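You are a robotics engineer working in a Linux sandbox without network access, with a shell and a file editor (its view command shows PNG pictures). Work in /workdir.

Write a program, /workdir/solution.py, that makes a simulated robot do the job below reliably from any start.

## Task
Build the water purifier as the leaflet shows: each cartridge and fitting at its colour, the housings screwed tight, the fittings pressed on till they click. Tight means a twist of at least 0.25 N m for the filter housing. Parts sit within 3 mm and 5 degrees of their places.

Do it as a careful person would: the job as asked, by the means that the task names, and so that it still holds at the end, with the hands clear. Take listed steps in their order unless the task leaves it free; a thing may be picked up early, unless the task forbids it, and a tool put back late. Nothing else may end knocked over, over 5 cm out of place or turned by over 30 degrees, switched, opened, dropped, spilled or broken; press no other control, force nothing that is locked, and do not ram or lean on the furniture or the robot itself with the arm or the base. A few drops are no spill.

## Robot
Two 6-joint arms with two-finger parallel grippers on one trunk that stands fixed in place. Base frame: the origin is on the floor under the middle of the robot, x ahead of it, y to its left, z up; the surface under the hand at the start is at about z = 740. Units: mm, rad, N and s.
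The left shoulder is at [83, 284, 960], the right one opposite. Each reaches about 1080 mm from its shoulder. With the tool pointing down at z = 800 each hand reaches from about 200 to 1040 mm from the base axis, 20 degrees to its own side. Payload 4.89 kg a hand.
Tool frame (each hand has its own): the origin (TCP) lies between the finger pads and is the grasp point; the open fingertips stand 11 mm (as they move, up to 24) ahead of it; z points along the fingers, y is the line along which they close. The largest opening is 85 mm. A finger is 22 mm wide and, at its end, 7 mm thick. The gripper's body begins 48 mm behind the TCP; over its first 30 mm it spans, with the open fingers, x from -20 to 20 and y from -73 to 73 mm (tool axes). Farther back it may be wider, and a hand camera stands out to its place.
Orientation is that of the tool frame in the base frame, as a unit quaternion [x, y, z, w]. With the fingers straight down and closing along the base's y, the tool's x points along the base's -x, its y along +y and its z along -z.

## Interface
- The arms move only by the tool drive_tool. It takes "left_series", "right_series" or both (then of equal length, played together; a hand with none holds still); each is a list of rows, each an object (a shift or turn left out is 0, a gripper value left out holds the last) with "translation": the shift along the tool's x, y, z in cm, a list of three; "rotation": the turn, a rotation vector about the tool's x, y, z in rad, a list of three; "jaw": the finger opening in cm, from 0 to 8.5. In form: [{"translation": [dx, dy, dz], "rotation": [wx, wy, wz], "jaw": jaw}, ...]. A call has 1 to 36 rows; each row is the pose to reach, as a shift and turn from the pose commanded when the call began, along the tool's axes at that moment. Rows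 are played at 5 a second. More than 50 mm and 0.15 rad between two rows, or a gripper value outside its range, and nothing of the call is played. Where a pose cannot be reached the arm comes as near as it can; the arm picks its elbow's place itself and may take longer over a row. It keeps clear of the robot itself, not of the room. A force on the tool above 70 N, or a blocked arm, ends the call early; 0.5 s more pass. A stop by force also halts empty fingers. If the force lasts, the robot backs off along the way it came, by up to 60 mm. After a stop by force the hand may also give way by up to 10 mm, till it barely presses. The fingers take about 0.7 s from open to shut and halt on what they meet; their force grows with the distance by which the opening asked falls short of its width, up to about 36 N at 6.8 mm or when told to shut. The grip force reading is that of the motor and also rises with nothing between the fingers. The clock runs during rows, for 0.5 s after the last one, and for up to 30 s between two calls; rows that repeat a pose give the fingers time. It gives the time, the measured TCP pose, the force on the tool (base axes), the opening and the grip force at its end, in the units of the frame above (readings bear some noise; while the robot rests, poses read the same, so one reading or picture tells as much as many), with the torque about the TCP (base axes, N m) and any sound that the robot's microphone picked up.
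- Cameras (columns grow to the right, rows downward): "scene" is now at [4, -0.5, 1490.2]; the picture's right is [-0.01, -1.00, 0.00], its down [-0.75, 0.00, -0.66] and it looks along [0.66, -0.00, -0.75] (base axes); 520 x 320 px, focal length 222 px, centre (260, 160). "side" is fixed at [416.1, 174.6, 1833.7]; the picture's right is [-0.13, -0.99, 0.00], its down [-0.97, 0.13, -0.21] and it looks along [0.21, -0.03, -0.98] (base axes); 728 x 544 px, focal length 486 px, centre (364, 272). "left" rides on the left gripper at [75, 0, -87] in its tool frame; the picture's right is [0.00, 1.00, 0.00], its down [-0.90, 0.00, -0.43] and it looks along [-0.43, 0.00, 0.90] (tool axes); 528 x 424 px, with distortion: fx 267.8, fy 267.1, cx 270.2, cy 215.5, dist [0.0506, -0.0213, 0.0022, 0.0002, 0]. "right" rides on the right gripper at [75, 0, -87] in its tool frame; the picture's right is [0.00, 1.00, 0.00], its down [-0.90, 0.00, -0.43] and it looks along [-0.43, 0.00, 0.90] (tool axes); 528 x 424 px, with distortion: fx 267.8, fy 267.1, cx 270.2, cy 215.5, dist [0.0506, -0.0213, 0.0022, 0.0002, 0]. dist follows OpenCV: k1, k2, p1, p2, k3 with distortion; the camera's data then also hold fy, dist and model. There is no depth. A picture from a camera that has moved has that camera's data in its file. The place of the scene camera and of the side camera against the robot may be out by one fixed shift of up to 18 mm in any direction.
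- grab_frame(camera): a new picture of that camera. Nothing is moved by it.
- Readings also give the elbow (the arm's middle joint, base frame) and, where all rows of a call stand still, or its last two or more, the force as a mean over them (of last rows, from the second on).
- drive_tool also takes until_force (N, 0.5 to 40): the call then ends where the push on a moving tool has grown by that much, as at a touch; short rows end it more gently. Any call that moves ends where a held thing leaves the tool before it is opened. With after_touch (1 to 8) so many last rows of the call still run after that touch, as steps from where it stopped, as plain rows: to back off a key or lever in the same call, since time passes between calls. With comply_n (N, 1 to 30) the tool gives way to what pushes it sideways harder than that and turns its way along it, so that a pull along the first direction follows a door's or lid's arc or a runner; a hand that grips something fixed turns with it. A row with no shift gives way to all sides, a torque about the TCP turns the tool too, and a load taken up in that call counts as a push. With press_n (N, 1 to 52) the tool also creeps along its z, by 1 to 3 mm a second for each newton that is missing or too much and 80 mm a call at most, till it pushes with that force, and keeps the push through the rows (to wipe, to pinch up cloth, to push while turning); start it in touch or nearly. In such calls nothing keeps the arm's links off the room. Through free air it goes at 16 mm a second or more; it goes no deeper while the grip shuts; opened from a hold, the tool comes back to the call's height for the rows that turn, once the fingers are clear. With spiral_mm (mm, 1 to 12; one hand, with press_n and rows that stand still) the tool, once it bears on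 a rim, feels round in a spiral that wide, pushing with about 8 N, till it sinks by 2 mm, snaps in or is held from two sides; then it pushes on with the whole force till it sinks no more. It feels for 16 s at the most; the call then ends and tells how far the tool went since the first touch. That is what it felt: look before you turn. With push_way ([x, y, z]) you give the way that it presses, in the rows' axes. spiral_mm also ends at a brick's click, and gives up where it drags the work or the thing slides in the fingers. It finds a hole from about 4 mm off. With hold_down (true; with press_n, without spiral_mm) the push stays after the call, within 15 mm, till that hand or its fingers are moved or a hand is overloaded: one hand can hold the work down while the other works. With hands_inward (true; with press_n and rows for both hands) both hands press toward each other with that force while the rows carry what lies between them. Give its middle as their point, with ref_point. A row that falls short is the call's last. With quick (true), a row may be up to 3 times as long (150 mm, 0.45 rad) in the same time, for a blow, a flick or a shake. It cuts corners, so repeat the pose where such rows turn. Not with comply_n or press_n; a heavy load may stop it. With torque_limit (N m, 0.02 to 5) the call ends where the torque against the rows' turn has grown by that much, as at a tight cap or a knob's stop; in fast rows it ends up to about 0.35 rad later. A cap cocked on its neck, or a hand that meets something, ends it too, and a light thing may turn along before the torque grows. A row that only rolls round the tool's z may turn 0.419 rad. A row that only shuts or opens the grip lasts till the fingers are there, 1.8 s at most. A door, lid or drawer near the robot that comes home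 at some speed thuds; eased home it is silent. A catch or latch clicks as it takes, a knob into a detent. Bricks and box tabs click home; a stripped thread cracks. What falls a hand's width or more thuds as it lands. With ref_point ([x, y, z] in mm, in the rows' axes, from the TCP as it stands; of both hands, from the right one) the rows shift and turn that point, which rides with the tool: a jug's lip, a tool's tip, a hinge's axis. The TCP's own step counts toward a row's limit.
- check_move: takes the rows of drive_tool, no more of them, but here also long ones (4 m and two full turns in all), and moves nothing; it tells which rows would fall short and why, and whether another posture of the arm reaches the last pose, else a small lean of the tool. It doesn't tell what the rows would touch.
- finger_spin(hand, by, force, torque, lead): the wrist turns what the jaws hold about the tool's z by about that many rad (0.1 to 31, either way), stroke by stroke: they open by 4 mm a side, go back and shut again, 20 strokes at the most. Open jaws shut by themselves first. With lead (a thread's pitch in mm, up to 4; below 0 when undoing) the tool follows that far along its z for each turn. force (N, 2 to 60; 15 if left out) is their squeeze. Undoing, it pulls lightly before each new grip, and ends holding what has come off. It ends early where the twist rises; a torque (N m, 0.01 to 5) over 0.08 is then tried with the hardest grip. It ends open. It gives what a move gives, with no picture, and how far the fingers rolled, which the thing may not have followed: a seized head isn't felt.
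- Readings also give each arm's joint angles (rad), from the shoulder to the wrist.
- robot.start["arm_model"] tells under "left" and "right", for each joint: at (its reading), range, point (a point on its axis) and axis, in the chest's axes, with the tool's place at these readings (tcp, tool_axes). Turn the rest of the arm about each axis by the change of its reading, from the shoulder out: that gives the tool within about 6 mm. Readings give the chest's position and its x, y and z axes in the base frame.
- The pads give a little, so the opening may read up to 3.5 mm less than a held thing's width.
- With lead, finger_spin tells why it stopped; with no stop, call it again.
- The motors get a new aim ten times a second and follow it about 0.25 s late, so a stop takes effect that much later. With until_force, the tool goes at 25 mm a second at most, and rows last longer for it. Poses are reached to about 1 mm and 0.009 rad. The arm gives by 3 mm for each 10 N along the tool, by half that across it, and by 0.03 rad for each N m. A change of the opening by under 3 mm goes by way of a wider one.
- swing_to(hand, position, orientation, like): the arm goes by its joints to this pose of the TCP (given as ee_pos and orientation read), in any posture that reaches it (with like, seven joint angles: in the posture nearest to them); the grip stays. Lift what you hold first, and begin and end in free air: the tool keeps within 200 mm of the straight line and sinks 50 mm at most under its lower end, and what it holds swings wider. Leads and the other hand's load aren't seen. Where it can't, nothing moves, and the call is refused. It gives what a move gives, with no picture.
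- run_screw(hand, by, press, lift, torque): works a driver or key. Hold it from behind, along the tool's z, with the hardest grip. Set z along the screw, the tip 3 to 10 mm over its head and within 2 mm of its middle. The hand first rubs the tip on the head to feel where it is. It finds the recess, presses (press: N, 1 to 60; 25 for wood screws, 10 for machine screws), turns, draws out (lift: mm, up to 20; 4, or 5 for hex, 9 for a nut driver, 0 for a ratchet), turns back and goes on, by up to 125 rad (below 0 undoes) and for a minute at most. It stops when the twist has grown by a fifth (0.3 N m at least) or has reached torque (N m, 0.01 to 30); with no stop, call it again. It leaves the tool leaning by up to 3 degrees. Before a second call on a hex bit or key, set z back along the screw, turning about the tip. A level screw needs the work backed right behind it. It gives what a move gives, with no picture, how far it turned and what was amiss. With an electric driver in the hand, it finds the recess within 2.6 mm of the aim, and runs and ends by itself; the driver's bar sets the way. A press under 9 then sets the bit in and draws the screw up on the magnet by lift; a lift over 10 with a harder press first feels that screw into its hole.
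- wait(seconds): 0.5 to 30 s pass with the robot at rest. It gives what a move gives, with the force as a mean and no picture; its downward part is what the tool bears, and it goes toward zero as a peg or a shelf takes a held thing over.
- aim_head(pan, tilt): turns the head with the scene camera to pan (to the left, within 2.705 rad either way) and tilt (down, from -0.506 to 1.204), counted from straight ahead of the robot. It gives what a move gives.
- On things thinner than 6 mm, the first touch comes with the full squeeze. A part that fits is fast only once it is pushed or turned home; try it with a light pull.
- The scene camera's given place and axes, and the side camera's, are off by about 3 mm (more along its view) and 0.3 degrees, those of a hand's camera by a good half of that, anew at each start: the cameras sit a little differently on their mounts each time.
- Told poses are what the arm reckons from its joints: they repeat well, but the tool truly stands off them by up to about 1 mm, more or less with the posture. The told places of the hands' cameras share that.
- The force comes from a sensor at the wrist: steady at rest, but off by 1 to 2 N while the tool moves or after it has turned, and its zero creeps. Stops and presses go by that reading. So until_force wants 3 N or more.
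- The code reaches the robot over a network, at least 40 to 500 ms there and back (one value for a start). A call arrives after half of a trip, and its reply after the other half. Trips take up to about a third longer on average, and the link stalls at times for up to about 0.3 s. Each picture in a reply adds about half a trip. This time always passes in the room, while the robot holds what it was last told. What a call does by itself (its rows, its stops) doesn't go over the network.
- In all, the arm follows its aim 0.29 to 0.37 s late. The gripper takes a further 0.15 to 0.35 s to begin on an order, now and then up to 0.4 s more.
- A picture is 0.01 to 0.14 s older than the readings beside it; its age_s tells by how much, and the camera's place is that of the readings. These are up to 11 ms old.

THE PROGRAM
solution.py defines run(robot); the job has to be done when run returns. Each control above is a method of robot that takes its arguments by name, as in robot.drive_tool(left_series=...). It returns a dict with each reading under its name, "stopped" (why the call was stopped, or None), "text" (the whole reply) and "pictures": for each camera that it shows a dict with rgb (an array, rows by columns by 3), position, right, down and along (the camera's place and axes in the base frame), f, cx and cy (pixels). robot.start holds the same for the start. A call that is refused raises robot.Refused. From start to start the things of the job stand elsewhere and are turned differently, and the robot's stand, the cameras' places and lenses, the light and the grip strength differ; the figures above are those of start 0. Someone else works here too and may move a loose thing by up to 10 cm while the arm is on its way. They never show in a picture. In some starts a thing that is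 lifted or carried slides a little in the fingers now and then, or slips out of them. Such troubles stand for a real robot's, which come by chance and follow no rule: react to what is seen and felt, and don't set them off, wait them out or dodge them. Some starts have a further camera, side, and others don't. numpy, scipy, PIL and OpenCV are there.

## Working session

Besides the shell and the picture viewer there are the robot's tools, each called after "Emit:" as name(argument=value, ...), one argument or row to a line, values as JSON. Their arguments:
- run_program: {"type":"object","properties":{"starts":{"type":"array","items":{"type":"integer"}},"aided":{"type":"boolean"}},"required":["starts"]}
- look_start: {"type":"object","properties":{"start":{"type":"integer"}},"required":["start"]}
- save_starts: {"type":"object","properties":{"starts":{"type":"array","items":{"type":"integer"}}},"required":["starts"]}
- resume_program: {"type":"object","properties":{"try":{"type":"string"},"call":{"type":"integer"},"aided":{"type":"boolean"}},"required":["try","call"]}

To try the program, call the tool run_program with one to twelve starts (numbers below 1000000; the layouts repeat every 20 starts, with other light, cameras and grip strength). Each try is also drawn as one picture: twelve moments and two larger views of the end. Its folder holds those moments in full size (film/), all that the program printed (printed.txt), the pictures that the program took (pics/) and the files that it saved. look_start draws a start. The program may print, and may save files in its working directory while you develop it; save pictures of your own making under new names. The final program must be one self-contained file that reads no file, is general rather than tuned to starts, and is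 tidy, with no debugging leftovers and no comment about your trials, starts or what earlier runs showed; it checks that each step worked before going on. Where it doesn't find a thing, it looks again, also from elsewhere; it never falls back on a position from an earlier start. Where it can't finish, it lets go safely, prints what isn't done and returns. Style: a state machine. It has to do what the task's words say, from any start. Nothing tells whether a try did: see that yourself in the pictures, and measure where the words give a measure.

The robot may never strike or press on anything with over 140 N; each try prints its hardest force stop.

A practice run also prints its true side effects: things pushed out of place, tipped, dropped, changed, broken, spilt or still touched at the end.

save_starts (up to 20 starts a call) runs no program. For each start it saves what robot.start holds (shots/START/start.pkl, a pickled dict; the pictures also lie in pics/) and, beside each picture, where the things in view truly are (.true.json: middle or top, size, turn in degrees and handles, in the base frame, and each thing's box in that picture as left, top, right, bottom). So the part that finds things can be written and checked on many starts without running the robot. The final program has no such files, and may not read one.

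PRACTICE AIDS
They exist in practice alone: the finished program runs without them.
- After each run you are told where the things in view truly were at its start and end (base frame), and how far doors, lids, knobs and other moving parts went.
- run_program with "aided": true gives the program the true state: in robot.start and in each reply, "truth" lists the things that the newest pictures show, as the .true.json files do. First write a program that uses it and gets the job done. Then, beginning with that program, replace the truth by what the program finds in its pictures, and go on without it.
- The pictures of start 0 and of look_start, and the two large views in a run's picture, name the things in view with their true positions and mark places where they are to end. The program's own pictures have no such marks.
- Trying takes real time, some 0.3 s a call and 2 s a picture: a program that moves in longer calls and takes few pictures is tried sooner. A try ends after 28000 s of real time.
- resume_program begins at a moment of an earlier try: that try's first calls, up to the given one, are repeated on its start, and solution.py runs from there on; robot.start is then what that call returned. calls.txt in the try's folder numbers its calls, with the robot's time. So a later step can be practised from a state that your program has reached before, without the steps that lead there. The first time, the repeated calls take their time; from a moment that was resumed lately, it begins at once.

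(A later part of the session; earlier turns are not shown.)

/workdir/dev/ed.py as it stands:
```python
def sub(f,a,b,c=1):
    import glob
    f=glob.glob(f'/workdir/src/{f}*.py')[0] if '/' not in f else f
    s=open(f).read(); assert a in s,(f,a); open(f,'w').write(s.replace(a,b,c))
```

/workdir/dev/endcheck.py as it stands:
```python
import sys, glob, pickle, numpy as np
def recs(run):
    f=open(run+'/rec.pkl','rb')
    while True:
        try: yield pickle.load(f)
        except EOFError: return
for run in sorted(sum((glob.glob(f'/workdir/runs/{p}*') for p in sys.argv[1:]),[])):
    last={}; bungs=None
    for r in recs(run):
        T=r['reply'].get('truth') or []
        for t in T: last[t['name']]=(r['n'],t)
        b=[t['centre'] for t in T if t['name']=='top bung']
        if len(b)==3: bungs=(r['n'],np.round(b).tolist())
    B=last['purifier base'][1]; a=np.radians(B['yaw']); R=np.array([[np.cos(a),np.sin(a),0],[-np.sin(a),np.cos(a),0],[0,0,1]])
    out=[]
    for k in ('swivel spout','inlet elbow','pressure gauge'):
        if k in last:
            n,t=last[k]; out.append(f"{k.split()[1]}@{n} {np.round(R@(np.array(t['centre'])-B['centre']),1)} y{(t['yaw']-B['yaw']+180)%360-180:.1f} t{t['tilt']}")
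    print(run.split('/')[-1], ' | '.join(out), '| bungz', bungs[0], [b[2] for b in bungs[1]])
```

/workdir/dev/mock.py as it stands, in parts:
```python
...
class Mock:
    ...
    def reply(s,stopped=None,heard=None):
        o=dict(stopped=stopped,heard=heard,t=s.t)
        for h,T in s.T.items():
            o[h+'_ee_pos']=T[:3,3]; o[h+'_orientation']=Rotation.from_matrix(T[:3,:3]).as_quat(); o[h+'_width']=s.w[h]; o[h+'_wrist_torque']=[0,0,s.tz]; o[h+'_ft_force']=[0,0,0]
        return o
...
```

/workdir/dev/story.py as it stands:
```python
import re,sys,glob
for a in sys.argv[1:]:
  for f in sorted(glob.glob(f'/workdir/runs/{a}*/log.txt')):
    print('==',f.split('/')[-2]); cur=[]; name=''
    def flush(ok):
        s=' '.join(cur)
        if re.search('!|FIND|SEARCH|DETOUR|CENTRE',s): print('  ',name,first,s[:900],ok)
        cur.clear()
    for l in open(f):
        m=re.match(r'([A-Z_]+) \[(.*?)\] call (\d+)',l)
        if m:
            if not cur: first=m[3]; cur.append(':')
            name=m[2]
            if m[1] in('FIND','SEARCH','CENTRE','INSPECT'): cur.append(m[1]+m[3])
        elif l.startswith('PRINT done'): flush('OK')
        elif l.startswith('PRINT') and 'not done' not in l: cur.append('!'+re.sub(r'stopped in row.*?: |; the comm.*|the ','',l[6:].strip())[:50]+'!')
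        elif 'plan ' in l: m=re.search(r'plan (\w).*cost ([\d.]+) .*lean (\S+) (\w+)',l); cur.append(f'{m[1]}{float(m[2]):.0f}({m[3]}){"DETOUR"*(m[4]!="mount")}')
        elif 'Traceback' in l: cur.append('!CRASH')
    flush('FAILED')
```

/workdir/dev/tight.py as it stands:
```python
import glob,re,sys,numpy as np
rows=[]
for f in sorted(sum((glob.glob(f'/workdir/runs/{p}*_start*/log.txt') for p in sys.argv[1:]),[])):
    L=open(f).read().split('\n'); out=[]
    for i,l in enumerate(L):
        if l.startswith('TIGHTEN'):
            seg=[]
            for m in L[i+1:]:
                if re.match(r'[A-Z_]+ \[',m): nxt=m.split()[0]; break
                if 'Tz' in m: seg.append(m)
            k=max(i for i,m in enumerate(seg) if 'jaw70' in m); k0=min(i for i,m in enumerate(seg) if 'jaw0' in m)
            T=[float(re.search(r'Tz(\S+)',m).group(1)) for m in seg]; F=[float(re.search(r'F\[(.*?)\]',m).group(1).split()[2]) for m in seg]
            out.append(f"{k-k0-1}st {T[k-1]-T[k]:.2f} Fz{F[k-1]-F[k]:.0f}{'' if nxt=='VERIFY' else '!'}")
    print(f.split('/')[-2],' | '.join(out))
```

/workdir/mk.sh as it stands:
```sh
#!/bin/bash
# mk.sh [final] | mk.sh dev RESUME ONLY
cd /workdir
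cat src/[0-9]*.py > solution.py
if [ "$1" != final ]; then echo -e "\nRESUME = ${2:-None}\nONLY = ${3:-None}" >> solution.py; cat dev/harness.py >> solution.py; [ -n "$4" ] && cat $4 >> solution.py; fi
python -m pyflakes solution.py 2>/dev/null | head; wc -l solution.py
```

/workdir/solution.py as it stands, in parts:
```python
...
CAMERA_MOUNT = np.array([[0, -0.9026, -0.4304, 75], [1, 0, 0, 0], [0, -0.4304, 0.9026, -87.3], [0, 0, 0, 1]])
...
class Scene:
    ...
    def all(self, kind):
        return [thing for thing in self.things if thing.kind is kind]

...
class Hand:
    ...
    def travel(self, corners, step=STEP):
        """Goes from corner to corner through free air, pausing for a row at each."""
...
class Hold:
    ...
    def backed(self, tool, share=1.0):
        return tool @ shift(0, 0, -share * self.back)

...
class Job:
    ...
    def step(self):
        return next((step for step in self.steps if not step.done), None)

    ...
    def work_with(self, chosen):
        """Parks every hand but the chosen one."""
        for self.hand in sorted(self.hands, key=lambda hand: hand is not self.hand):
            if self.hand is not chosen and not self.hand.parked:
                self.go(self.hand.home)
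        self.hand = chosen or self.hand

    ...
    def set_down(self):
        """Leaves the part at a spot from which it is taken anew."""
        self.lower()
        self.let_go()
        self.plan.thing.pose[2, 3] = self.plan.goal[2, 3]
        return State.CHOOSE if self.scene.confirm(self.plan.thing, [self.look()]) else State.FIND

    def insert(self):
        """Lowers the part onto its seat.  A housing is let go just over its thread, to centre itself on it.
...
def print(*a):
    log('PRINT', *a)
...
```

Emit:
run_program(
  starts=[220,232,223,224,225,227,228,229,230,231,239,242],
  aided=true,
)

```text
start 220: the program ran to its end; ended at 929 s after 391 calls; force stops 0; side effects: none; picture: runs/044_start220/film.png
truly, at the start (base frame, mm): purifier base middle [670.0, 44.0, 768.0], turned -96.0 degrees; sealing ring middle [583.0, 430.0, 754.0], turned -90.0 degrees; sediment cartridge middle [678.0, -341.0, 789.0], turned -142.0 degrees; top bung middle [492.0, 265.0, 750.0], turned -3.0 degrees; sealing ring middle [583.0, 340.0, 754.0], turned -90.0 degrees; carbon cartridge middle [702.0, -194.0, 789.0], turned -66.0 degrees; top bung middle [528.0, 37.0, 750.0], turned -106.0 degrees; sealing ring middle [583.0, 250.0, 754.0], turned -90.0 degrees; membrane cartridge middle [810.0, -284.0, 789.0], turned 77.0 degrees; top bung middle [821.0, 55.0, 750.0], turned 159.0 degrees; filter housing middle [746.0, 429.0, 801.0], turned 162.0 degrees; filter housing middle [894.0, 392.0, 797.0], turned -177.0 degrees; filter housing middle [763.0, 315.0, 801.0], turned 135.0 degrees; inlet elbow middle [568.0, -206.0, 760.0], turned -131.0 degrees; pressure gauge middle [940.0, -232.0, 754.0], turned 48.0 degrees; tap knob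 middle [552.0, -56.0, 753.0], turned 41.0 degrees
truly, at the end (base frame, mm): purifier base middle [668.0, 44.0, 768.0], turned -97.0 degrees; sealing ring middle [698.0, 41.0, 773.0], turned -128.0 degrees; sediment cartridge middle [707.0, 124.0, 829.0], turned -103.0 degrees; top bung middle [699.0, 42.0, 874.0], turned -25.0 degrees; sealing ring middle [708.0, 124.0, 773.0], turned -112.0 degrees; carbon cartridge middle [698.0, 41.0, 829.0], turned -43.0 degrees; top bung middle [707.0, 125.0, 874.0], turned -113.0 degrees; sealing ring middle [689.0, -43.0, 773.0], turned -111.0 degrees; membrane cartridge middle [689.0, -43.0, 829.0], turned 100.0 degrees; top bung middle [689.0, -43.0, 874.0], turned 152.0 degrees; filter housing middle [698.0, 41.0, 832.0], turned 133.0 degrees; filter housing middle [708.0, 124.0, 832.0], turned 153.0 degrees; filter housing middle [688.0, -43.0, 832.0], turned 118.0 degrees; inlet elbow middle [641.0, 153.0, 789.0], turned -98.0 degrees; pressure gauge middle [632.0, 83.0, 787.0], turned -96.0 degrees; tap knob middle [625.0, 15.0, 786.0], turned 34.0 degrees
END t=929.3 left=[]

start 232: the program ran to its end; ended at 979 s after 420 calls; force stops 0; side effects: none; picture: runs/044_start232/film.png
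truly, at the start (base frame, mm): purifier base middle [793.0, -67.0, 768.0], turned -84.0 degrees; sealing ring middle [610.0, 329.0, 754.0], turned -85.0 degrees; sediment cartridge middle [795.0, -456.0, 789.0], turned 123.0 degrees; top bung middle [630.0, 3.0, 750.0], turned 113.0 degrees; sealing ring middle [617.0, 240.0, 754.0], turned -85.0 degrees; carbon cartridge middle [778.0, -252.0, 789.0], turned 102.0 degrees; top bung middle [641.0, 52.0, 750.0], turned 108.0 degrees; sealing ring middle [625.0, 151.0, 754.0], turned -85.0 degrees; membrane cartridge middle [856.0, -340.0, 789.0], turned 123.0 degrees; top bung middle [830.0, 391.0, 754.0], turned -131.0 degrees; filter housing middle [761.0, 341.0, 801.0], turned 43.0 degrees; filter housing middle [703.0, 256.0, 801.0], turned 171.0 degrees; filter housing middle [832.0, 183.0, 801.0], turned -72.0 degrees; inlet elbow middle [733.0, -467.0, 760.0], turned -71.0 degrees; pressure gauge middle [633.0, -231.0, 758.0], turned -170.0 degrees; tap knob middle [578.0, -122.0, 753.0], turned 23.0 degrees
truly, at the end (base frame, mm): purifier base middle [792.0, -67.0, 768.0], turned -84.0 degrees; sealing ring middle [813.0, 19.0, 773.0], turned -109.0 degrees; sediment cartridge middle [812.0, 19.0, 829.0], turned 158.0 degrees; top bung middle [821.0, -65.0, 874.0], turned 100.0 degrees; sealing ring middle [830.0, -148.0, 773.0], turned -110.0 degrees; carbon cartridge middle [822.0, -65.0, 829.0], turned 123.0 degrees; top bung middle [812.0, 19.0, 874.0], turned 98.0 degrees; sealing ring middle [822.0, -65.0, 773.0], turned -110.0 degrees; membrane cartridge middle [830.0, -148.0, 829.0], turned 144.0 degrees; top bung middle [829.0, -148.0, 874.0], turned -171.0 degrees; filter housing middle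 [821.0, -64.0, 832.0], turned -20.0 degrees; filter housing middle [830.0, -148.0, 832.0], turned 141.0 degrees; filter housing middle [813.0, 19.0, 832.0], turned -88.0 degrees; inlet elbow middle [742.0, 33.0, 789.0], turned -85.0 degrees; pressure gauge middle [748.0, -37.0, 787.0], turned -82.0 degrees; tap knob middle [755.0, -105.0, 786.0], turned 13.0 degrees
END t=978.6 left=[]

start 223: the program ran to its end; ended at 771 s after 385 calls; force stops 0; side effects: none; picture: runs/044_start223/film.png
truly, at the start (base frame, mm): purifier base middle [738.0, -106.0, 768.0], turned -87.0 degrees; sealing ring middle [586.0, 277.0, 754.0], turned -89.0 degrees; sediment cartridge middle [909.0, -483.0, 785.0], turned 38.0 degrees; top bung middle [486.0, 57.0, 750.0], turned -30.0 degrees; sealing ring middle [588.0, 187.0, 754.0], turned -89.0 degrees; carbon cartridge middle [786.0, -349.0, 789.0], turned -127.0 degrees; top bung middle [676.0, 303.0, 754.0], turned -167.0 degrees; sealing ring middle [589.0, 97.0, 754.0], turned -89.0 degrees; membrane cartridge middle [755.0, -487.0, 789.0], turned 32.0 degrees; top bung middle [511.0, 229.0, 750.0], turned 27.0 degrees; filter housing middle [794.0, 300.0, 801.0], turned 40.0 degrees; filter housing middle [670.0, 147.0, 801.0], turned 115.0 degrees; filter housing middle [785.0, 84.0, 801.0], turned -22.0 degrees; inlet elbow middle [531.0, -453.0, 760.0], turned 48.0 degrees; pressure gauge middle [606.0, -21.0, 754.0], turned -179.0 degrees; tap knob middle [594.0, -209.0, 753.0], turned 86.0 degrees
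truly, at the end (base frame, mm): purifier base middle [736.0, -107.0, 768.0], turned -88.0 degrees; sealing ring middle [769.0, -190.0, 773.0], turned -132.0 degrees; sediment cartridge middle [763.0, -22.0, 829.0], turned 70.0 degrees; top bung middle [763.0, -22.0, 874.0], turned -43.0 degrees; sealing ring middle [763.0, -22.0, 773.0], turned -101.0 degrees; carbon cartridge middle [766.0, -105.0, 829.0], turned -110.0 degrees; top bung middle [766.0, -106.0, 874.0], turned 165.0 degrees; sealing ring middle [766.0, -106.0, 773.0], turned -102.0 degrees; membrane cartridge middle [769.0, -190.0, 829.0], turned 49.0 degrees; top bung middle [770.0, -191.0, 874.0], turned -15.0 degrees; filter housing middle [769.0, -190.0, 832.0], turned 2.0 degrees; filter housing middle [763.0, -22.0, 832.0], turned 94.0 degrees; filter housing middle [766.0, -106.0, 832.0], turned -28.0 degrees; inlet elbow middle [692.0, -4.0, 789.0], turned -88.0 degrees; pressure gauge middle [695.0, -74.0, 787.0], turned -86.0 degrees; tap knob middle [697.0, -142.0, 786.0], turned 88.0 degrees
END t=771.0 left=[]

start 224: the program ran to its end; ended at 803 s after 396 calls; force stops 0; side effects: none; picture: runs/044_start224/film.png
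truly, at the start (base frame, mm): purifier base middle [540.0, 65.0, 768.0], turned -20.0 degrees; sealing ring middle [433.0, 430.0, 754.0], turned -90.0 degrees; sediment cartridge middle [535.0, -327.0, 789.0], turned -115.0 degrees; top bung middle [347.0, 178.0, 750.0], turned -44.0 degrees; sealing ring middle [433.0, 340.0, 754.0], turned -90.0 degrees; carbon cartridge middle [561.0, -139.0, 789.0], turned -56.0 degrees; top bung middle [524.0, 522.0, 750.0], turned 155.0 degrees; sealing ring middle [433.0, 250.0, 754.0], turned -90.0 degrees; membrane cartridge middle [795.0, -264.0, 785.0], turned -42.0 degrees; top bung middle [560.0, 462.0, 754.0], turned 141.0 degrees; filter housing middle [754.0, 405.0, 797.0], turned -177.0 degrees; filter housing middle [530.0, 387.0, 801.0], turned -10.0 degrees; filter housing middle [524.0, 297.0, 801.0], turned -163.0 degrees; inlet elbow middle [401.0, -267.0, 760.0], turned 108.0 degrees; pressure gauge middle [396.0, -453.0, 754.0], turned -55.0 degrees; tap knob middle [363.0, 126.0, 753.0], turned 8.0 degrees
truly, at the end (base frame, mm): purifier base middle [540.0, 65.0, 768.0], turned -20.0 degrees; sealing ring middle [630.0, 65.0, 773.0], turned -139.0 degrees; sediment cartridge middle [471.0, 123.0, 829.0], turned -75.0 degrees; top bung middle [472.0, 123.0, 874.0], turned -50.0 degrees; sealing ring middle [471.0, 122.0, 773.0], turned -125.0 degrees; carbon cartridge middle [551.0, 94.0, 829.0], turned -31.0 degrees; top bung middle [552.0, 94.0, 874.0], turned 106.0 degrees; sealing ring middle [551.0, 94.0, 773.0], turned -111.0 degrees; membrane cartridge middle [630.0, 65.0, 829.0], turned -17.0 degrees; top bung middle [629.0, 64.0, 874.0], turned 110.0 degrees; filter housing middle [629.0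, 65.0, 832.0], turned 141.0 degrees; filter housing middle [550.0, 94.0, 832.0], turned -51.0 degrees; filter housing middle [471.0, 122.0, 832.0], turned 170.0 degrees; inlet elbow middle [428.0, 63.0, 789.0], turned -20.0 degrees; pressure gauge middle [495.0, 39.0, 787.0], turned -19.0 degrees; tap knob middle [559.0, 16.0, 786.0], turned 3.0 degrees
END t=803.2 left=[]

start 225: the program ran to its end; ended at 826 s after 409 calls; force stops 0; side effects: none; picture: runs/044_start225/film.png
truly, at the start (base frame, mm): purifier base middle [566.0, -45.0, 768.0], turned 0.0 degrees; sealing ring middle [483.0, 380.0, 754.0], turned -90.0 degrees; sediment cartridge middle [536.0, -408.0, 789.0], turned -101.0 degrees; top bung middle [401.0, 239.0, 750.0], turned -29.0 degrees; sealing ring middle [483.0, 290.0, 754.0], turned -90.0 degrees; carbon cartridge middle [568.0, -231.0, 789.0], turned -108.0 degrees; top bung middle [398.0, 313.0, 750.0], turned -145.0 degrees; sealing ring middle [483.0, 200.0, 754.0], turned -90.0 degrees; membrane cartridge middle [644.0, -277.0, 789.0], turned 51.0 degrees; top bung middle [569.0, 88.0, 750.0], turned 107.0 degrees; filter housing middle [791.0, 371.0, 797.0], turned -148.0 degrees; filter housing middle [662.0, 318.0, 801.0], turned 144.0 degrees; filter housing middle [659.0, 193.0, 801.0], turned -34.0 degrees; inlet elbow middle [677.0, -211.0, 760.0], turned 47.0 degrees; pressure gauge middle [759.0, -413.0, 755.0], turned -85.0 degrees; tap knob middle [421.0, -328.0, 757.0], turned -57.0 degrees
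truly, at the end (base frame, mm): purifier base middle [564.0, -42.0, 768.0], turned -2.0 degrees; sealing ring middle [565.0, -12.0, 773.0], turned -138.0 degrees; sediment cartridge middle [481.0, -9.0, 829.0], turned -58.0 degrees; top bung middle [648.0, -15.0, 874.0], turned -59.0 degrees; sealing ring middle [481.0, -9.0, 773.0], turned -122.0 degrees; carbon cartridge middle [565.0, -12.0, 829.0], turned -95.0 degrees; top bung middle [565.0, -12.0, 874.0], turned -177.0 degrees; sealing ring middle [649.0, -15.0, 773.0], turned -107.0 degrees; membrane cartridge middle [648.0, -15.0, 829.0], turned 81.0 degrees; top bung middle [481.0, -9.0, 874.0], turned 106.0 degrees; filter housing middle [649.0, -15.0, 832.0], turned 172.0 degrees; filter housing middle [565.0, -12.0, 832.0], turned 102.0 degrees; filter housing middle [481.0, -9.0, 832.0], turned -45.0 degrees; inlet elbow middle [458.0, -79.0, 789.0], turned -2.0 degrees; pressure gauge middle [529.0, -81.0, 787.0], turned 0.0 degrees; tap knob middle [597.0, -83.0, 786.0], turned -74.0 degrees
END t=826.0 left=[]

start 227: the program ran to its end; ended at 900 s after 392 calls; force stops 0; side effects: none; picture: runs/044_start227/film.png
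truly, at the start (base frame, mm): purifier base middle [588.0, -110.0, 768.0], turned 116.0 degrees; sealing ring middle [483.0, 280.0, 754.0], turned -90.0 degrees; sediment cartridge middle [650.0, -465.0, 789.0], turned -178.0 degrees; top bung middle [506.0, 375.0, 750.0], turned 60.0 degrees; sealing ring middle [483.0, 190.0, 754.0], turned -90.0 degrees; carbon cartridge middle [677.0, -368.0, 789.0], turned 92.0 degrees; top bung middle [398.0, 188.0, 752.0], turned -86.0 degrees; sealing ring middle [483.0, 100.0, 754.0], turned -90.0 degrees; membrane cartridge middle [709.0, -439.0, 789.0], turned -65.0 degrees; top bung middle [548.0, 65.0, 754.0], turned 38.0 degrees; filter housing middle [664.0, 230.0, 801.0], turned 88.0 degrees; filter housing middle [855.0, 138.0, 797.0], turned -33.0 degrees; filter housing middle [675.0, 86.0, 801.0], turned -176.0 degrees; inlet elbow middle [529.0, -583.0, 756.0], turned -137.0 degrees; pressure gauge middle [435.0, -433.0, 758.0], turned -114.0 degrees; tap knob middle [672.0, -606.0, 753.0], turned -101.0 degrees
truly, at the end (base frame, mm): purifier base middle [587.0, -110.0, 768.0], turned 116.0 degrees; sealing ring middle [560.0, -123.0, 773.0], turned -125.0 degrees; sediment cartridge middle [597.0, -199.0, 829.0], turned -152.0 degrees; top bung middle [597.0, -199.0, 874.0], turned 11.0 degrees; sealing ring middle [598.0, -199.0, 773.0], turned -122.0 degrees; carbon cartridge middle [561.0, -123.0, 829.0], turned 118.0 degrees; top bung middle [524.0, -48.0, 874.0], turned -58.0 degrees; sealing ring middle [524.0, -48.0, 773.0], turned -95.0 degrees; membrane cartridge middle [524.0, -48.0, 829.0], turned -24.0 degrees; top bung middle [560.0, -123.0, 874.0], turned 19.0 degrees; filter housing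 middle [597.0, -199.0, 832.0], turned 47.0 degrees; filter housing middle [523.0, -48.0, 832.0], turned -74.0 degrees; filter housing middle [560.0, -123.0, 832.0], turned 159.0 degrees; inlet elbow middle [669.0, -186.0, 789.0], turned 116.0 degrees; pressure gauge middle [638.0, -123.0, 787.0], turned 118.0 degrees; tap knob middle [608.0, -62.0, 786.0], turned 46.0 degrees
END t=900.0 left=[]

start 228: the program ran to its end; ended at 811 s after 400 calls; force stops 0; side effects: none; picture: runs/044_start228/film.png
truly, at the start (base frame, mm): purifier base middle [736.0, -176.0, 768.0], turned -17.0 degrees; sealing ring middle [633.0, 230.0, 754.0], turned -90.0 degrees; sediment cartridge middle [902.0, -664.0, 785.0], turned 88.0 degrees; top bung middle [550.0, 73.0, 750.0], turned 130.0 degrees; sealing ring middle [633.0, 140.0, 754.0], turned -90.0 degrees; carbon cartridge middle [755.0, -438.0, 789.0], turned 27.0 degrees; top bung middle [641.0, 337.0, 750.0], turned -121.0 degrees; sealing ring middle [633.0, 50.0, 754.0], turned -90.0 degrees; membrane cartridge middle [984.0, -476.0, 785.0], turned 153.0 degrees; top bung middle [740.0, 326.0, 750.0], turned -133.0 degrees; filter housing middle [1005.0, 211.0, 797.0], turned 148.0 degrees; filter housing middle [806.0, 183.0, 801.0], turned 85.0 degrees; filter housing middle [774.0, 41.0, 801.0], turned -76.0 degrees; inlet elbow middle [552.0, -246.0, 756.0], turned -55.0 degrees; pressure gauge middle [776.0, -339.0, 758.0], turned -132.0 degrees; tap knob middle [696.0, -580.0, 757.0], turned -120.0 degrees
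truly, at the end (base frame, mm): purifier base middle [735.0, -176.0, 768.0], turned -17.0 degrees; sealing ring middle [824.0, -172.0, 773.0], turned -122.0 degrees; sediment cartridge middle [664.0, -123.0, 829.0], turned 131.0 degrees; top bung middle [664.0, -123.0, 874.0], turned 113.0 degrees; sealing ring middle [664.0, -123.0, 773.0], turned -107.0 degrees; carbon cartridge middle [745.0, -147.0, 829.0], turned 55.0 degrees; top bung middle [745.0, -147.0, 874.0], turned -155.0 degrees; sealing ring middle [743.0, -147.0, 773.0], turned -107.0 degrees; membrane cartridge middle [825.0, -172.0, 829.0], turned 166.0 degrees; top bung middle [825.0, -173.0, 874.0], turned 151.0 degrees; filter housing middle [824.0, -172.0, 832.0], turned 124.0 degrees; filter housing middle [744.0, -147.0, 832.0], turned 62.0 degrees; filter housing middle [663.0, -123.0, 832.0], turned -86.0 degrees; inlet elbow middle [623.0, -183.0, 789.0], turned -19.0 degrees; pressure gauge middle [691.0, -204.0, 787.0], turned -16.0 degrees; tap knob middle [756.0, -224.0, 786.0], turned -153.0 degrees
END t=811.3 left=[]

start 229: the program ran to its end; ended at 1089 s after 422 calls; force stops 0; side effects: none; picture: runs/044_start229/film.png
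truly, at the start (base frame, mm): purifier base middle [629.0, -3.0, 768.0], turned 175.0 degrees; sealing ring middle [563.0, 357.0, 754.0], turned -87.0 degrees; sediment cartridge middle [934.0, -499.0, 785.0], turned -89.0 degrees; top bung middle [866.0, 354.0, 750.0], turned -111.0 degrees; sealing ring middle [568.0, 267.0, 754.0], turned -87.0 degrees; carbon cartridge middle [760.0, -223.0, 789.0], turned 172.0 degrees; top bung middle [671.0, 519.0, 750.0], turned -107.0 degrees; sealing ring middle [572.0, 177.0, 754.0], turned -87.0 degrees; membrane cartridge middle [737.0, -383.0, 789.0], turned -4.0 degrees; top bung middle [674.0, 145.0, 754.0], turned 139.0 degrees; filter housing middle [713.0, 378.0, 801.0], turned 144.0 degrees; filter housing middle [720.0, 276.0, 801.0], turned 145.0 degrees; filter housing middle [791.0, 178.0, 801.0], turned 28.0 degrees; inlet elbow middle [587.0, -211.0, 760.0], turned -63.0 degrees; pressure gauge middle [508.0, -395.0, 754.0], turned 104.0 degrees; tap knob middle [607.0, -110.0, 753.0], turned 91.0 degrees
truly, at the end (base frame, mm): purifier base middle [628.0, -3.0, 768.0], turned 175.0 degrees; sealing ring middle [625.0, -33.0, 773.0], turned -122.0 degrees; sediment cartridge middle [709.0, -40.0, 829.0], turned -49.0 degrees; top bung middle [627.0, -33.0, 874.0], turned -146.0 degrees; sealing ring middle [709.0, -41.0, 773.0], turned -107.0 degrees; carbon cartridge middle [626.0, -33.0, 829.0], turned -163.0 degrees; top bung middle [708.0, -41.0, 874.0], turned -157.0 degrees; sealing ring middle [542.0, -24.0, 773.0], turned -108.0 degrees; membrane cartridge middle [542.0, -25.0, 829.0], turned -74.0 degrees; top bung middle [542.0, -25.0, 874.0], turned 119.0 degrees; filter housing middle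 [542.0, -25.0, 832.0], turned 101.0 degrees; filter housing middle [709.0, -40.0, 832.0], turned 118.0 degrees; filter housing middle [625.0, -33.0, 832.0], turned -1.0 degrees; inlet elbow middle [736.0, 27.0, 789.0], turned 173.0 degrees; pressure gauge middle [666.0, 34.0, 787.0], turned 176.0 degrees; tap knob middle [598.0, 40.0, 786.0], turned -19.0 degrees
END t=1088.6 left=[]

start 230: the program ran to its end; ended at 822 s after 386 calls; force stops 0; side effects: none; picture: runs/044_start230/film.png
truly, at the start (base frame, mm): purifier base middle [632.0, -141.0, 768.0], turned -164.0 degrees; sealing ring middle [536.0, 222.0, 754.0], turned -89.0 degrees; sediment cartridge middle [879.0, -577.0, 785.0], turned -34.0 degrees; top bung middle [691.0, 347.0, 750.0], turned -20.0 degrees; sealing ring middle [537.0, 132.0, 754.0], turned -89.0 degrees; carbon cartridge middle [818.0, -384.0, 785.0], turned -98.0 degrees; top bung middle [545.0, 335.0, 750.0], turned -131.0 degrees; sealing ring middle [537.0, 42.0, 754.0], turned -89.0 degrees; membrane cartridge middle [713.0, -532.0, 789.0], turned -62.0 degrees; top bung middle [459.0, 157.0, 750.0], turned -102.0 degrees; filter housing middle [875.0, 250.0, 797.0], turned -113.0 degrees; filter housing middle [746.0, 213.0, 801.0], turned -59.0 degrees; filter housing middle [757.0, 93.0, 801.0], turned -74.0 degrees; inlet elbow middle [450.0, -178.0, 756.0], turned -87.0 degrees; pressure gauge middle [551.0, -603.0, 758.0], turned -137.0 degrees; tap knob middle [562.0, -293.0, 753.0], turned -145.0 degrees
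truly, at the end (base frame, mm): purifier base middle [631.0, -140.0, 768.0], turned -164.0 degrees; sealing ring middle [720.0, -146.0, 773.0], turned -119.0 degrees; sediment cartridge middle [720.0, -145.0, 829.0], turned -3.0 degrees; top bung middle [639.0, -168.0, 874.0], turned -65.0 degrees; sealing ring middle [639.0, -169.0, 773.0], turned -119.0 degrees; carbon cartridge middle [639.0, -168.0, 829.0], turned -82.0 degrees; top bung middle [721.0, -145.0, 874.0], turned -176.0 degrees; sealing ring middle [559.0, -192.0, 773.0], turned -118.0 degrees; membrane cartridge middle [559.0, -192.0, 829.0], turned -31.0 degrees; top bung middle [559.0, -192.0, 874.0], turned -131.0 degrees; filter housing middle [558.0, -191.0, 832.0], turned -153.0 degrees; filter housing middle [639.0, -169.0, 832.0], turned -95.0 degrees; filter housing middle [720.0, -146.0, 832.0], turned -97.0 degrees; inlet elbow middle [721.0, -73.0, 789.0], turned -165.0 degrees; pressure gauge middle [653.0, -92.0, 787.0], turned -163.0 degrees; tap knob middle [587.0, -110.0, 786.0], turned 155.0 degrees
END t=821.6 left=[]

start 231: the program ran to its end; ended at 858 s after 405 calls; force stops 0; side effects: none; picture: runs/044_start231/film.png
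truly, at the start (base frame, mm): purifier base middle [599.0, 47.0, 768.0], turned 4.0 degrees; sealing ring middle [483.0, 430.0, 754.0], turned -90.0 degrees; sediment cartridge middle [825.0, -359.0, 785.0], turned 89.0 degrees; top bung middle [767.0, 427.0, 750.0], turned 121.0 degrees; sealing ring middle [483.0, 340.0, 754.0], turned -90.0 degrees; carbon cartridge middle [665.0, -166.0, 789.0], turned 149.0 degrees; top bung middle [455.0, 514.0, 750.0], turned -6.0 degrees; sealing ring middle [483.0, 250.0, 754.0], turned -90.0 degrees; membrane cartridge middle [794.0, -220.0, 785.0], turned 69.0 degrees; top bung middle [640.0, 182.0, 750.0], turned 150.0 degrees; filter housing middle [704.0, 446.0, 801.0], turned 174.0 degrees; filter housing middle [589.0, 382.0, 801.0], turned -130.0 degrees; filter housing middle [637.0, 265.0, 801.0], turned -144.0 degrees; inlet elbow middle [548.0, -205.0, 760.0], turned 172.0 degrees; pressure gauge middle [723.0, -144.0, 758.0], turned -94.0 degrees; tap knob middle [399.0, -181.0, 753.0], turned 62.0 degrees
truly, at the end (base frame, mm): purifier base middle [598.0, 47.0, 768.0], turned 4.0 degrees; sealing ring middle [596.0, 77.0, 773.0], turned -132.0 degrees; sediment cartridge middle [512.0, 70.0, 829.0], turned 138.0 degrees; top bung middle [596.0, 77.0, 874.0], turned 80.0 degrees; sealing ring middle [513.0, 71.0, 773.0], turned -116.0 degrees; carbon cartridge middle [596.0, 77.0, 829.0], turned 168.0 degrees; top bung middle [512.0, 70.0, 874.0], turned -62.0 degrees; sealing ring middle [680.0, 83.0, 773.0], turned -100.0 degrees; membrane cartridge middle [681.0, 83.0, 829.0], turned 88.0 degrees; top bung middle [681.0, 83.0, 874.0], turned 138.0 degrees; filter housing middle [512.0, 71.0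, 832.0], turned 124.0 degrees; filter housing middle [596.0, 77.0, 832.0], turned -164.0 degrees; filter housing middle [680.0, 83.0, 832.0], turned -162.0 degrees; inlet elbow middle [497.0, 0.0, 789.0], turned 4.0 degrees; pressure gauge middle [567.0, 5.0, 787.0], turned 5.0 degrees; tap knob middle [635.0, 9.0, 786.0], turned 140.0 degrees
END t=858.3 left=[]

start 239: the program ran to its end; ended at 975 s after 475 calls; force stops 0; side effects: none; picture: runs/044_start239/film.png
truly, at the start (base frame, mm): purifier base middle [837.0, -67.0, 768.0], turned -88.0 degrees; sealing ring middle [633.0, 330.0, 754.0], turned -90.0 degrees; sediment cartridge middle [941.0, -537.0, 785.0], turned -120.0 degrees; top bung middle [585.0, 17.0, 750.0], turned -72.0 degrees; sealing ring middle [633.0, 240.0, 754.0], turned -90.0 degrees; carbon cartridge middle [845.0, -302.0, 789.0], turned -4.0 degrees; top bung middle [959.0, 200.0, 750.0], turned -9.0 degrees; sealing ring middle [633.0, 150.0, 754.0], turned -90.0 degrees; membrane cartridge middle [810.0, -363.0, 789.0], turned 93.0 degrees; top bung middle [617.0, -90.0, 750.0], turned -44.0 degrees; filter housing middle [945.0, 282.0, 797.0], turned 58.0 degrees; filter housing middle [749.0, 186.0, 801.0], turned -156.0 degrees; filter housing middle [833.0, 150.0, 801.0], turned -90.0 degrees; inlet elbow middle [719.0, -565.0, 756.0], turned 152.0 degrees; pressure gauge middle [845.0, -446.0, 758.0], turned -22.0 degrees; tap knob middle [777.0, -582.0, 753.0], turned 166.0 degrees
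truly, at the end (base frame, mm): purifier base middle [836.0, -67.0, 768.0], turned -89.0 degrees; sealing ring middle [869.0, -151.0, 773.0], turned -134.0 degrees; sediment cartridge middle [864.0, 18.0, 829.0], turned -89.0 degrees; top bung middle [865.0, 18.0, 874.0], turned -85.0 degrees; sealing ring middle [864.0, 17.0, 773.0], turned -104.0 degrees; carbon cartridge middle [867.0, -67.0, 829.0], turned 13.0 degrees; top bung middle [868.0, -151.0, 874.0], turned -37.0 degrees; sealing ring middle [867.0, -66.0, 773.0], turned -107.0 degrees; membrane cartridge middle [869.0, -151.0, 829.0], turned 110.0 degrees; top bung middle [867.0, -66.0, 874.0], turned -43.0 degrees; filter housing middle [866.0, -67.0, 832.0], turned 22.0 degrees; filter housing middle [864.0, 17.0, 832.0], turned -176.0 degrees; filter housing middle [868.0, -151.0, 832.0], turned -96.0 degrees; inlet elbow middle [794.0, 36.0, 789.0], turned -90.0 degrees; pressure gauge middle [795.0, -34.0, 787.0], turned -88.0 degrees; tap knob middle [797.0, -102.0, 786.0], turned -162.0 degrees
END t=974.5 left=[]

start 242: the program ran to its end; ended at 827 s after 421 calls; force stops 0; side effects: none; picture: runs/044_start242/film.png
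truly, at the start (base frame, mm): purifier base middle [763.0, -160.0, 768.0], turned -90.0 degrees; sealing ring middle [633.0, 230.0, 754.0], turned -90.0 degrees; sediment cartridge middle [818.0, -533.0, 789.0], turned 89.0 degrees; top bung middle [587.0, 316.0, 750.0], turned 65.0 degrees; sealing ring middle [633.0, 140.0, 754.0], turned -90.0 degrees; carbon cartridge middle [766.0, -372.0, 789.0], turned -164.0 degrees; top bung middle [899.0, -22.0, 750.0], turned 171.0 degrees; sealing ring middle [633.0, 50.0, 754.0], turned -90.0 degrees; membrane cartridge middle [1008.0, -433.0, 785.0], turned 122.0 degrees; top bung middle [666.0, -217.0, 750.0], turned 124.0 degrees; filter housing middle [775.0, 312.0, 797.0], turned 27.0 degrees; filter housing middle [809.0, 151.0, 801.0], turned 15.0 degrees; filter housing middle [795.0, 41.0, 801.0], turned -53.0 degrees; inlet elbow middle [645.0, -421.0, 760.0], turned 149.0 degrees; pressure gauge middle [582.0, -136.0, 754.0], turned -59.0 degrees; tap knob middle [562.0, -360.0, 753.0], turned 51.0 degrees
truly, at the end (base frame, mm): purifier base middle [763.0, -160.0, 768.0], turned -90.0 degrees; sealing ring middle [792.0, -245.0, 773.0], turned -122.0 degrees; sediment cartridge middle [793.0, -76.0, 829.0], turned 122.0 degrees; top bung middle [793.0, -160.0, 874.0], turned 46.0 degrees; sealing ring middle [793.0, -76.0, 773.0], turned -105.0 degrees; carbon cartridge middle [793.0, -159.0, 829.0], turned -149.0 degrees; top bung middle [793.0, -244.0, 874.0], turned 156.0 degrees; sealing ring middle [793.0, -161.0, 773.0], turned -107.0 degrees; membrane cartridge middle [793.0, -245.0, 829.0], turned 137.0 degrees; top bung middle [793.0, -76.0, 874.0], turned 139.0 degrees; filter housing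 middle [793.0, -244.0, 832.0], turned 5.0 degrees; filter housing middle [793.0, -160.0, 832.0], turned 8.0 degrees; filter housing middle [793.0, -76.0, 832.0], turned -62.0 degrees; inlet elbow middle [723.0, -55.0, 789.0], turned -91.0 degrees; pressure gauge middle [723.0, -126.0, 787.0], turned -90.0 degrees; tap knob middle [723.0, -194.0, 786.0], turned -54.0 degrees
END t=826.7 left=[]
```

```bash
cd /workdir; for r in runs/044*; do echo -n "$r: "; grep -o "heard: [a-z]*" $r/log.txt | cut -c8- | tr '\n' ' '; echo; done; python dev/story.py 044 | grep -v "INSPECT[0-9]* [lr][0-9]*([0-9/]*) CENTRE[0-9]* OK" | cut -c1-260; python dev/endcheck.py 044 | cut -c1-230; python dev/tight.py 044 2>&1 | cut -c1-160 | head -14
```

```text
runs/044_start220: snap snap snap snap 
runs/044_start223: snap snap snap snap 
runs/044_start224: snap snap snap snap 
runs/044_start225: snap snap snap snap 
runs/044_start227: snap snap snap snap 
runs/044_start228: snap snap snap snap 
runs/044_start229: thud snap snap snap snap 
runs/044_start230: snap snap snap snap 
runs/044_start231: snap snap snap snap 
runs/044_start232: snap snap snap snap 
runs/044_start239: snap snap snap snap 
runs/044_start242: snap snap snap snap 
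== 044_start220
== 044_start223
== 044_start224
   carbon cartridge 76 : r0(0/0) !carry: held thing left tool! FIND85 INSPECT89 r0(0/0) OK
== 044_start225
   filter housing 259 : INSPECT259 l0(0/0) FIND267 l0(0/0) CENTRE290 OK
   pressure gauge 337 : r11(19/45)DETOUR r1(0/0) OK
== 044_start227
   top bung 139 : l16(45/45)DETOUR l4(0/0) OK
== 044_start228
   top bung 140 : l8(0/0)DETOUR r4(0/0) OK
== 044_start229
   membrane cartridge 91 : r0(0/0) !carry: held thing left tool! FIND100 r13(9/0)DETOUR r8(45/45) !carry: held thing left tool! FIND130 r8(45/45) OK
== 044_start230
== 044_start231
   inlet elbow 361 : l2(0/0) FIND366 r20(30/60)DETOUR r2(0/0) OK
== 044_start232
   top bung 139 : l9(0/0)DETOUR r4(0/0) OK
   filter housing 285 : INSPECT285 r2(10/10) !lift: held thing left tool! FIND298 r3(10/10) CENTRE323 OK
== 044_start239
   sealing ring 47 : l8(0/0)DETOUR r4(0/0) OK
   top bung 156 : l11(10/10)DETOUR r4(0/0) OK
   inlet elbow 448 : r2(10/10) FIND453 r2(10/10) OK
== 044_start242
   sealing ring 29 : r4(0/0) FIND44 INSPECT48 r6(12/0) OK
   filter housing 179 : INSPECT179 r0(0/0) !carry: held thing left tool! FIND194 r0(0/0) CENTRE218 OK
044_start220 elbow@391 [-104.9  -40.1   21. ] y-1.0 t0 | gauge@391 [-34.3 -40.5  19. ] y1.0 t0 | bungz 391 [874.0, 874.0, 874.0]
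044_start223 elbow@385 [-104.5  -40.4   21. ] y0.0 t0 | gauge@385 [-34.4 -39.8  19. ] y2.0 t0 | bungz 385 [874.0, 874.0, 874.0]
044_start224 elbow@396 [-104.6  -40.2   21. ] y0.0 t0 | gauge@396 [-33.4 -39.8  19. ] y1.0 t0 | bungz 396 [874.0, 874.0, 874.0]
044_start225 elbow@409 [-104.6  -40.7   21. ] y0.0 t0 | gauge@409 [-33.6 -40.2  19. ] y2.0 t0 | bungz 409 [874.0, 874.0, 874.0]
044_start227 elbow@392 [-104.3  -40.4   21. ] y0.0 t0 | gauge@392 [-34.  -40.1  19. ] y2.0 t0 | bungz 392 [874.0, 874.0, 874.0]
044_start228 elbow@400 [-105.1  -39.4   21. ] y-2.0 t0 | gauge@400 [-33.9 -39.6  19. ] y1.0 t0 | bungz 400 [874.0, 874.0, 874.0]
044_start229 elbow@422 [-105.   -39.3   21. ] y-2.0 t0 | gauge@422 [-34.6 -40.2  19. ] y1.0 t0 | bungz 422 [874.0, 874.0, 874.0]
044_start230 elbow@386 [-105.   -39.6   21. ] y-1.0 t0 | gauge@386 [-34.4 -40.1  19. ] y1.0 t0 | bungz 386 [874.0, 874.0, 874.0]
044_start231 elbow@405 [-104.   -39.8   21. ] y0.0 t0 | gauge@405 [-33.9 -39.7  19. ] y1.0 t0 | bungz 405 [874.0, 874.0, 874.0]
044_start232 elbow@420 [-104.7  -39.3   21. ] y-1.0 t0 | gauge@420 [-34.4 -40.6  19. ] y2.0 t0 | bungz 420 [874.0, 874.0, 874.0]
044_start239 elbow@475 [-103.7  -40.2   21. ] y-1.0 t0 | gauge@475 [-33.7 -40.4  19. ] y1.0 t0 | bungz 475 [874.0, 874.0, 874.0]
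044_start242 elbow@421 [-105.  -40.   21.] y-1.0 t0 | gauge@421 [-34. -40.  19.] y0.0 t0 | bungz 421 [874.0, 874.0, 874.0]
044_start220 3st 0.50 Fz0 | 2st 0.49 Fz0 | 10st 0.04 Fz0! | 2st 0.56 Fz4
044_start223 2st 0.57 Fz1 | 3st 0.57 Fz2 | 3st 0.57 Fz0
044_start224 2st 0.52 Fz0 | 1st 0.43 Fz0 | 2st 0.60 Fz2
044_start225 4st 0.70 Fz-0 | 4st 0.69 Fz-1 | 4st 0.54 Fz4
044_start227 2st 0.47 Fz0 | 2st 0.45 Fz0 | 2st 0.57 Fz1
044_start228 3st 0.68 Fz0 | 1st 0.47 Fz2 | 2st 0.64 Fz3
044_start229 2st 0.53 Fz2 | 3st 0.62 Fz-0 | 4st 0.86 Fz3
044_start230 3st 0.67 Fz0 | 2st 0.58 Fz0 | 3st 0.73 Fz1
044_start231 3st 0.54 Fz-0 | 3st 0.53 Fz0 | 2st 0.51 Fz1
044_start232 1st 0.49 Fz-0 | 10st 0.65 Fz1 | 2st 0.53 Fz1
044_start239 9st 0.50 Fz0 | 10st 0.42 Fz0 | 10st 0.18 Fz-0! | 10st 0.56 Fz0
044_start242 5st 0.56 Fz0 | 2st 0.61 Fz-1 | 1st 0.51 Fz-0
```

```bash
cd /workdir; ls -ld --time-style=full-iso runs/03[89]* runs/04[0-3]* runs/044_start220 | awk '{print $7,$9}'; ls -l --time-style=full-iso src/*.py | awk '{print $7,$9}'; cat dev/tight.py; grep -n "^TIGHTEN" runs/044_start239/log.txt; awk '/^[A-Z_]+ \[/{s=$1} s=="TIGHTEN"' runs/044_start239/log.txt | sed -n 15,32p | cut -c1-130
```

```text
10:23:20.527866526 runs/038_start212
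10:19:11.855877693 runs/038_start220
10:58:57.203770570 runs/039_start212
11:03:22.703758647 runs/040_start212
12:20:00.763552153 runs/041_start119
12:57:54.055450062 runs/042_start220
13:00:38.983442655 runs/043_start220
13:39:09.199338906 runs/044_start220
07:24:46.325084222 src/00_head.py
07:24:46.340635785 src/10_shapes.py
07:24:46.358389020 src/12_colours.py
12:21:08.904194119 src/15_parts.py
07:24:46.396137278 src/20_grip.py
07:24:46.415256379 src/22_arm.py
07:24:52.229886300 src/30_view.py
08:36:46.142265454 src/35_find.py
12:21:08.901049385 src/40_hand.py
12:21:08.905080903 src/50_plan.py
13:01:01.762263530 src/70_job.py
import glob,re,sys,numpy as np
rows=[]
for f in sorted(sum((glob.glob(f'/workdir/runs/{p}*_start*/log.txt') for p in sys.argv[1:]),[])):
    L=open(f).read().split('\n'); out=[]
    for i,l in enumerate(L):
        if l.startswith('TIGHTEN'):
            seg=[]
            for m in L[i+1:]:
                if re.match(r'[A-Z_]+ \[',m): nxt=m.split()[0]; break
                if 'Tz' in m: seg.append(m)
            k=max(i for i,m in enumerate(seg) if 'jaw70' in m); k0=min(i for i,m in enumerate(seg) if 'jaw0' in m)
            T=[float(re.search(r'Tz(\S+)',m).group(1)) for m in seg]; F=[float(re.search(r'F\[(.*?)\]',m).group(1).split()[2]) for m in seg]
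            out.append(f"{k-k0-1}st {T[k-1]-T[k]:.2f} Fz{F[k-1]-F[k]:.0f}{'' if nxt=='VERIFY' else '!'}")
    print(f.split('/')[-2],' | '.join(out))
701:TIGHTEN [filter housing] call 248
833:TIGHTEN [filter housing] call 308
961:TIGHTEN [filter housing] call 366
981:TIGHTEN [filter housing] call 382
TIGHTEN [filter housing] call 308
  309 t663 r 1 jaw0  p[867.3 -66.9 881.7] r-1.38 F[ 0.3 -1.6  0.9] Tz0.03 w58.0 g21  
  310 t664 r 1  p[867.2 -66.9 881.7] r-1.36 F[ 1.4 -1.4  0.3] Tz0.25 w58.0 g21  
  311 t665 r 1  p[867.2 -66.9 881.6] r-1.34 F[ 1.3 -0.6 -0.1] Tz0.36 w58.0 g20  
  312 t666 r 1  p[867.2 -66.8 881.6] r-1.31 F[-0.1 -1.2  0.5] Tz0.38 w58.0 g21  
  313 t667 r 1  p[867.2 -66.7 881.6] r-1.29 F[ 0.1 -1.2  0.1] Tz0.34 w58.0 g21  
  314 t668 r 1  p[867.2 -66.7 881.6] r-1.26 F[ 0.1 -1.1 -0.1] Tz0.3 w57.7 g21  
  315 t668 r 1  p[867.2 -66.7 881.6] r-1.25 F[-0.5 -1.4  1.1] Tz0.49 w57.7 g20  
  316 t669 r 1  p[867.3 -66.2 881.7] r-1.22 F[0.9 0.3 0.9] Tz0.43 w57.7 g20  
  317 t670 r 1  p[867.1 -67.  881.7] r-1.19 F[-0.9 -1.1  0.1] Tz0.18 w57.7 g20  
  318 t671 r 1  p[867.1 -66.9 881.7] r-1.17 F[ 0.  -1.2  0.4] Tz0.43 w57.2 g20  
  319 t672 r 1  p[867.1 -66.9 881.8] r-1.15 F[ 0.1 -1.5 -0.2] Tz0.43 w57.2 g20  
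  320 t673 r 1 jaw70  p[867.1 -66.9 881.8] r-1.13 F[ 0.  -1.  -0.2] Tz0.01 w70.7 g0  
  321 t675 r 5  p[867.2 -66.6 931.9] r-1.13 F[ 0.5 -1.4 -0.2] Tz0.02 w70.7 g0  
    => ERR[ 0.7 -0.4  8.9] tilt 0/0 | base 
TIGHTEN [filter housing] call 366
  367 t782 r 1 jaw0  p[ 869.6 -150.9  881.7] r-1.38 F[-1.1 -1.1  2.3] Tz0.01 w58.0 g21  
  368 t783 r 1  p[ 869.6 -150.8  881.6] r-1.36 F[ 0.5 -1.1  0.6] Tz0.46 w58.0 g20  
```

```bash
cd /workdir; cat > /tmp/e.py <<'EOF'
import sys; sys.path.insert(0,'/workdir/dev')
from ed import sub
sub('40','''    """One arm with its gripper and its camera.  It notes whether a fitting has clicked and not popped off since."""
''','''    """One arm with its gripper and its camera."""
''')
sub('40','''        self.mount, self.white, self.picture, self.clicked = CAMERA_MOUNT, None, None, False

    def note(self, reply):
        self.reply, heard = reply, str(reply.get("heard"))
        self.clicked = "snap" in heard or "click" in heard or self.clicked and "pop" not in heard
''','''        self.mount, self.white, self.picture = CAMERA_MOUNT, None, None
        self.clicked, self.clicks = False, 0

    def note(self, reply):
        """Keeps a reply.  Its sounds tell whether the fitting at hand is clicked on, and how many are in all."""
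        self.reply, heard = reply, str(reply.get("heard"))
        change = ("snap" in heard or "click" in heard) - ("pop" in heard)
        if change:
            self.clicked, self.clicks = change > 0, self.clicks + change
''')
sub('70','''            self.set_down()
        self.work_with(None)
''','''            self.set_down()
        self.work_with(None)
        if sum(hand.clicks for hand in self.hands) < sum(step.fast for step in self.steps if step.kind in FITTINGS):
            print("not done: a fitting has popped off again")
''')
sub('70','''        self.step.fast = True
        hand.travel([hold.backed(hand.tool)], step=15)
''','''        print(f"the housing bears {borne - hand.torque:.2f} N m")
        self.step.fast = True
        hand.travel([hold.backed(hand.tool)], step=15)
''')
EOF
python /tmp/e.py; ./mk.sh final; python dev/lint.py; awk 'length>120' solution.py; cp solution.py dev/final_v3.py; grep -n -i "open(\|pickle\|truth\|start [0-9]\|earlier run\|trial" solution.py; sed -n '/def press/,/def verify/p' solution.py
```

```text
2199 solution.py
undefined self top
ok
670:        trial = Rotation.from_matrix(spread(16)[:, :3, :3])
671:        turning = 16 * (trial[1:] * trial[:-1].inv()).magnitude().max()
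    def press(self):
        """Presses a fitting, and rocks it where it is canted, till it clicks.
        The hand bears on it while the fingers open, since a light pull would pop it off."""
        hand, step = self.hand, self.step
        if not hand.clicked and self.shortfall() < 8:
            hand.feel(hand.tool, shift(0, 0, -self.shortfall() - 9) @ hand.tool, 14)
        for nudge in BEAR_AND_ROCK if hand.clicked or abs(self.shortfall()) < 8 else ():
            hand.follow([shift(self.seat[:3, :3] @ nudge) @ hand.tool] * 3)
            if hand.clicked:
                break
        else:
            raise Trouble(f"the {step.kind.name} did not click")
        self.let_go()
        step.fast = hand.clicked
        if not step.fast:
            print(f"the {step.kind.name} has popped off")
        return State.VERIFY if step.fast else State.CHOOSE

    def verify(self):
```

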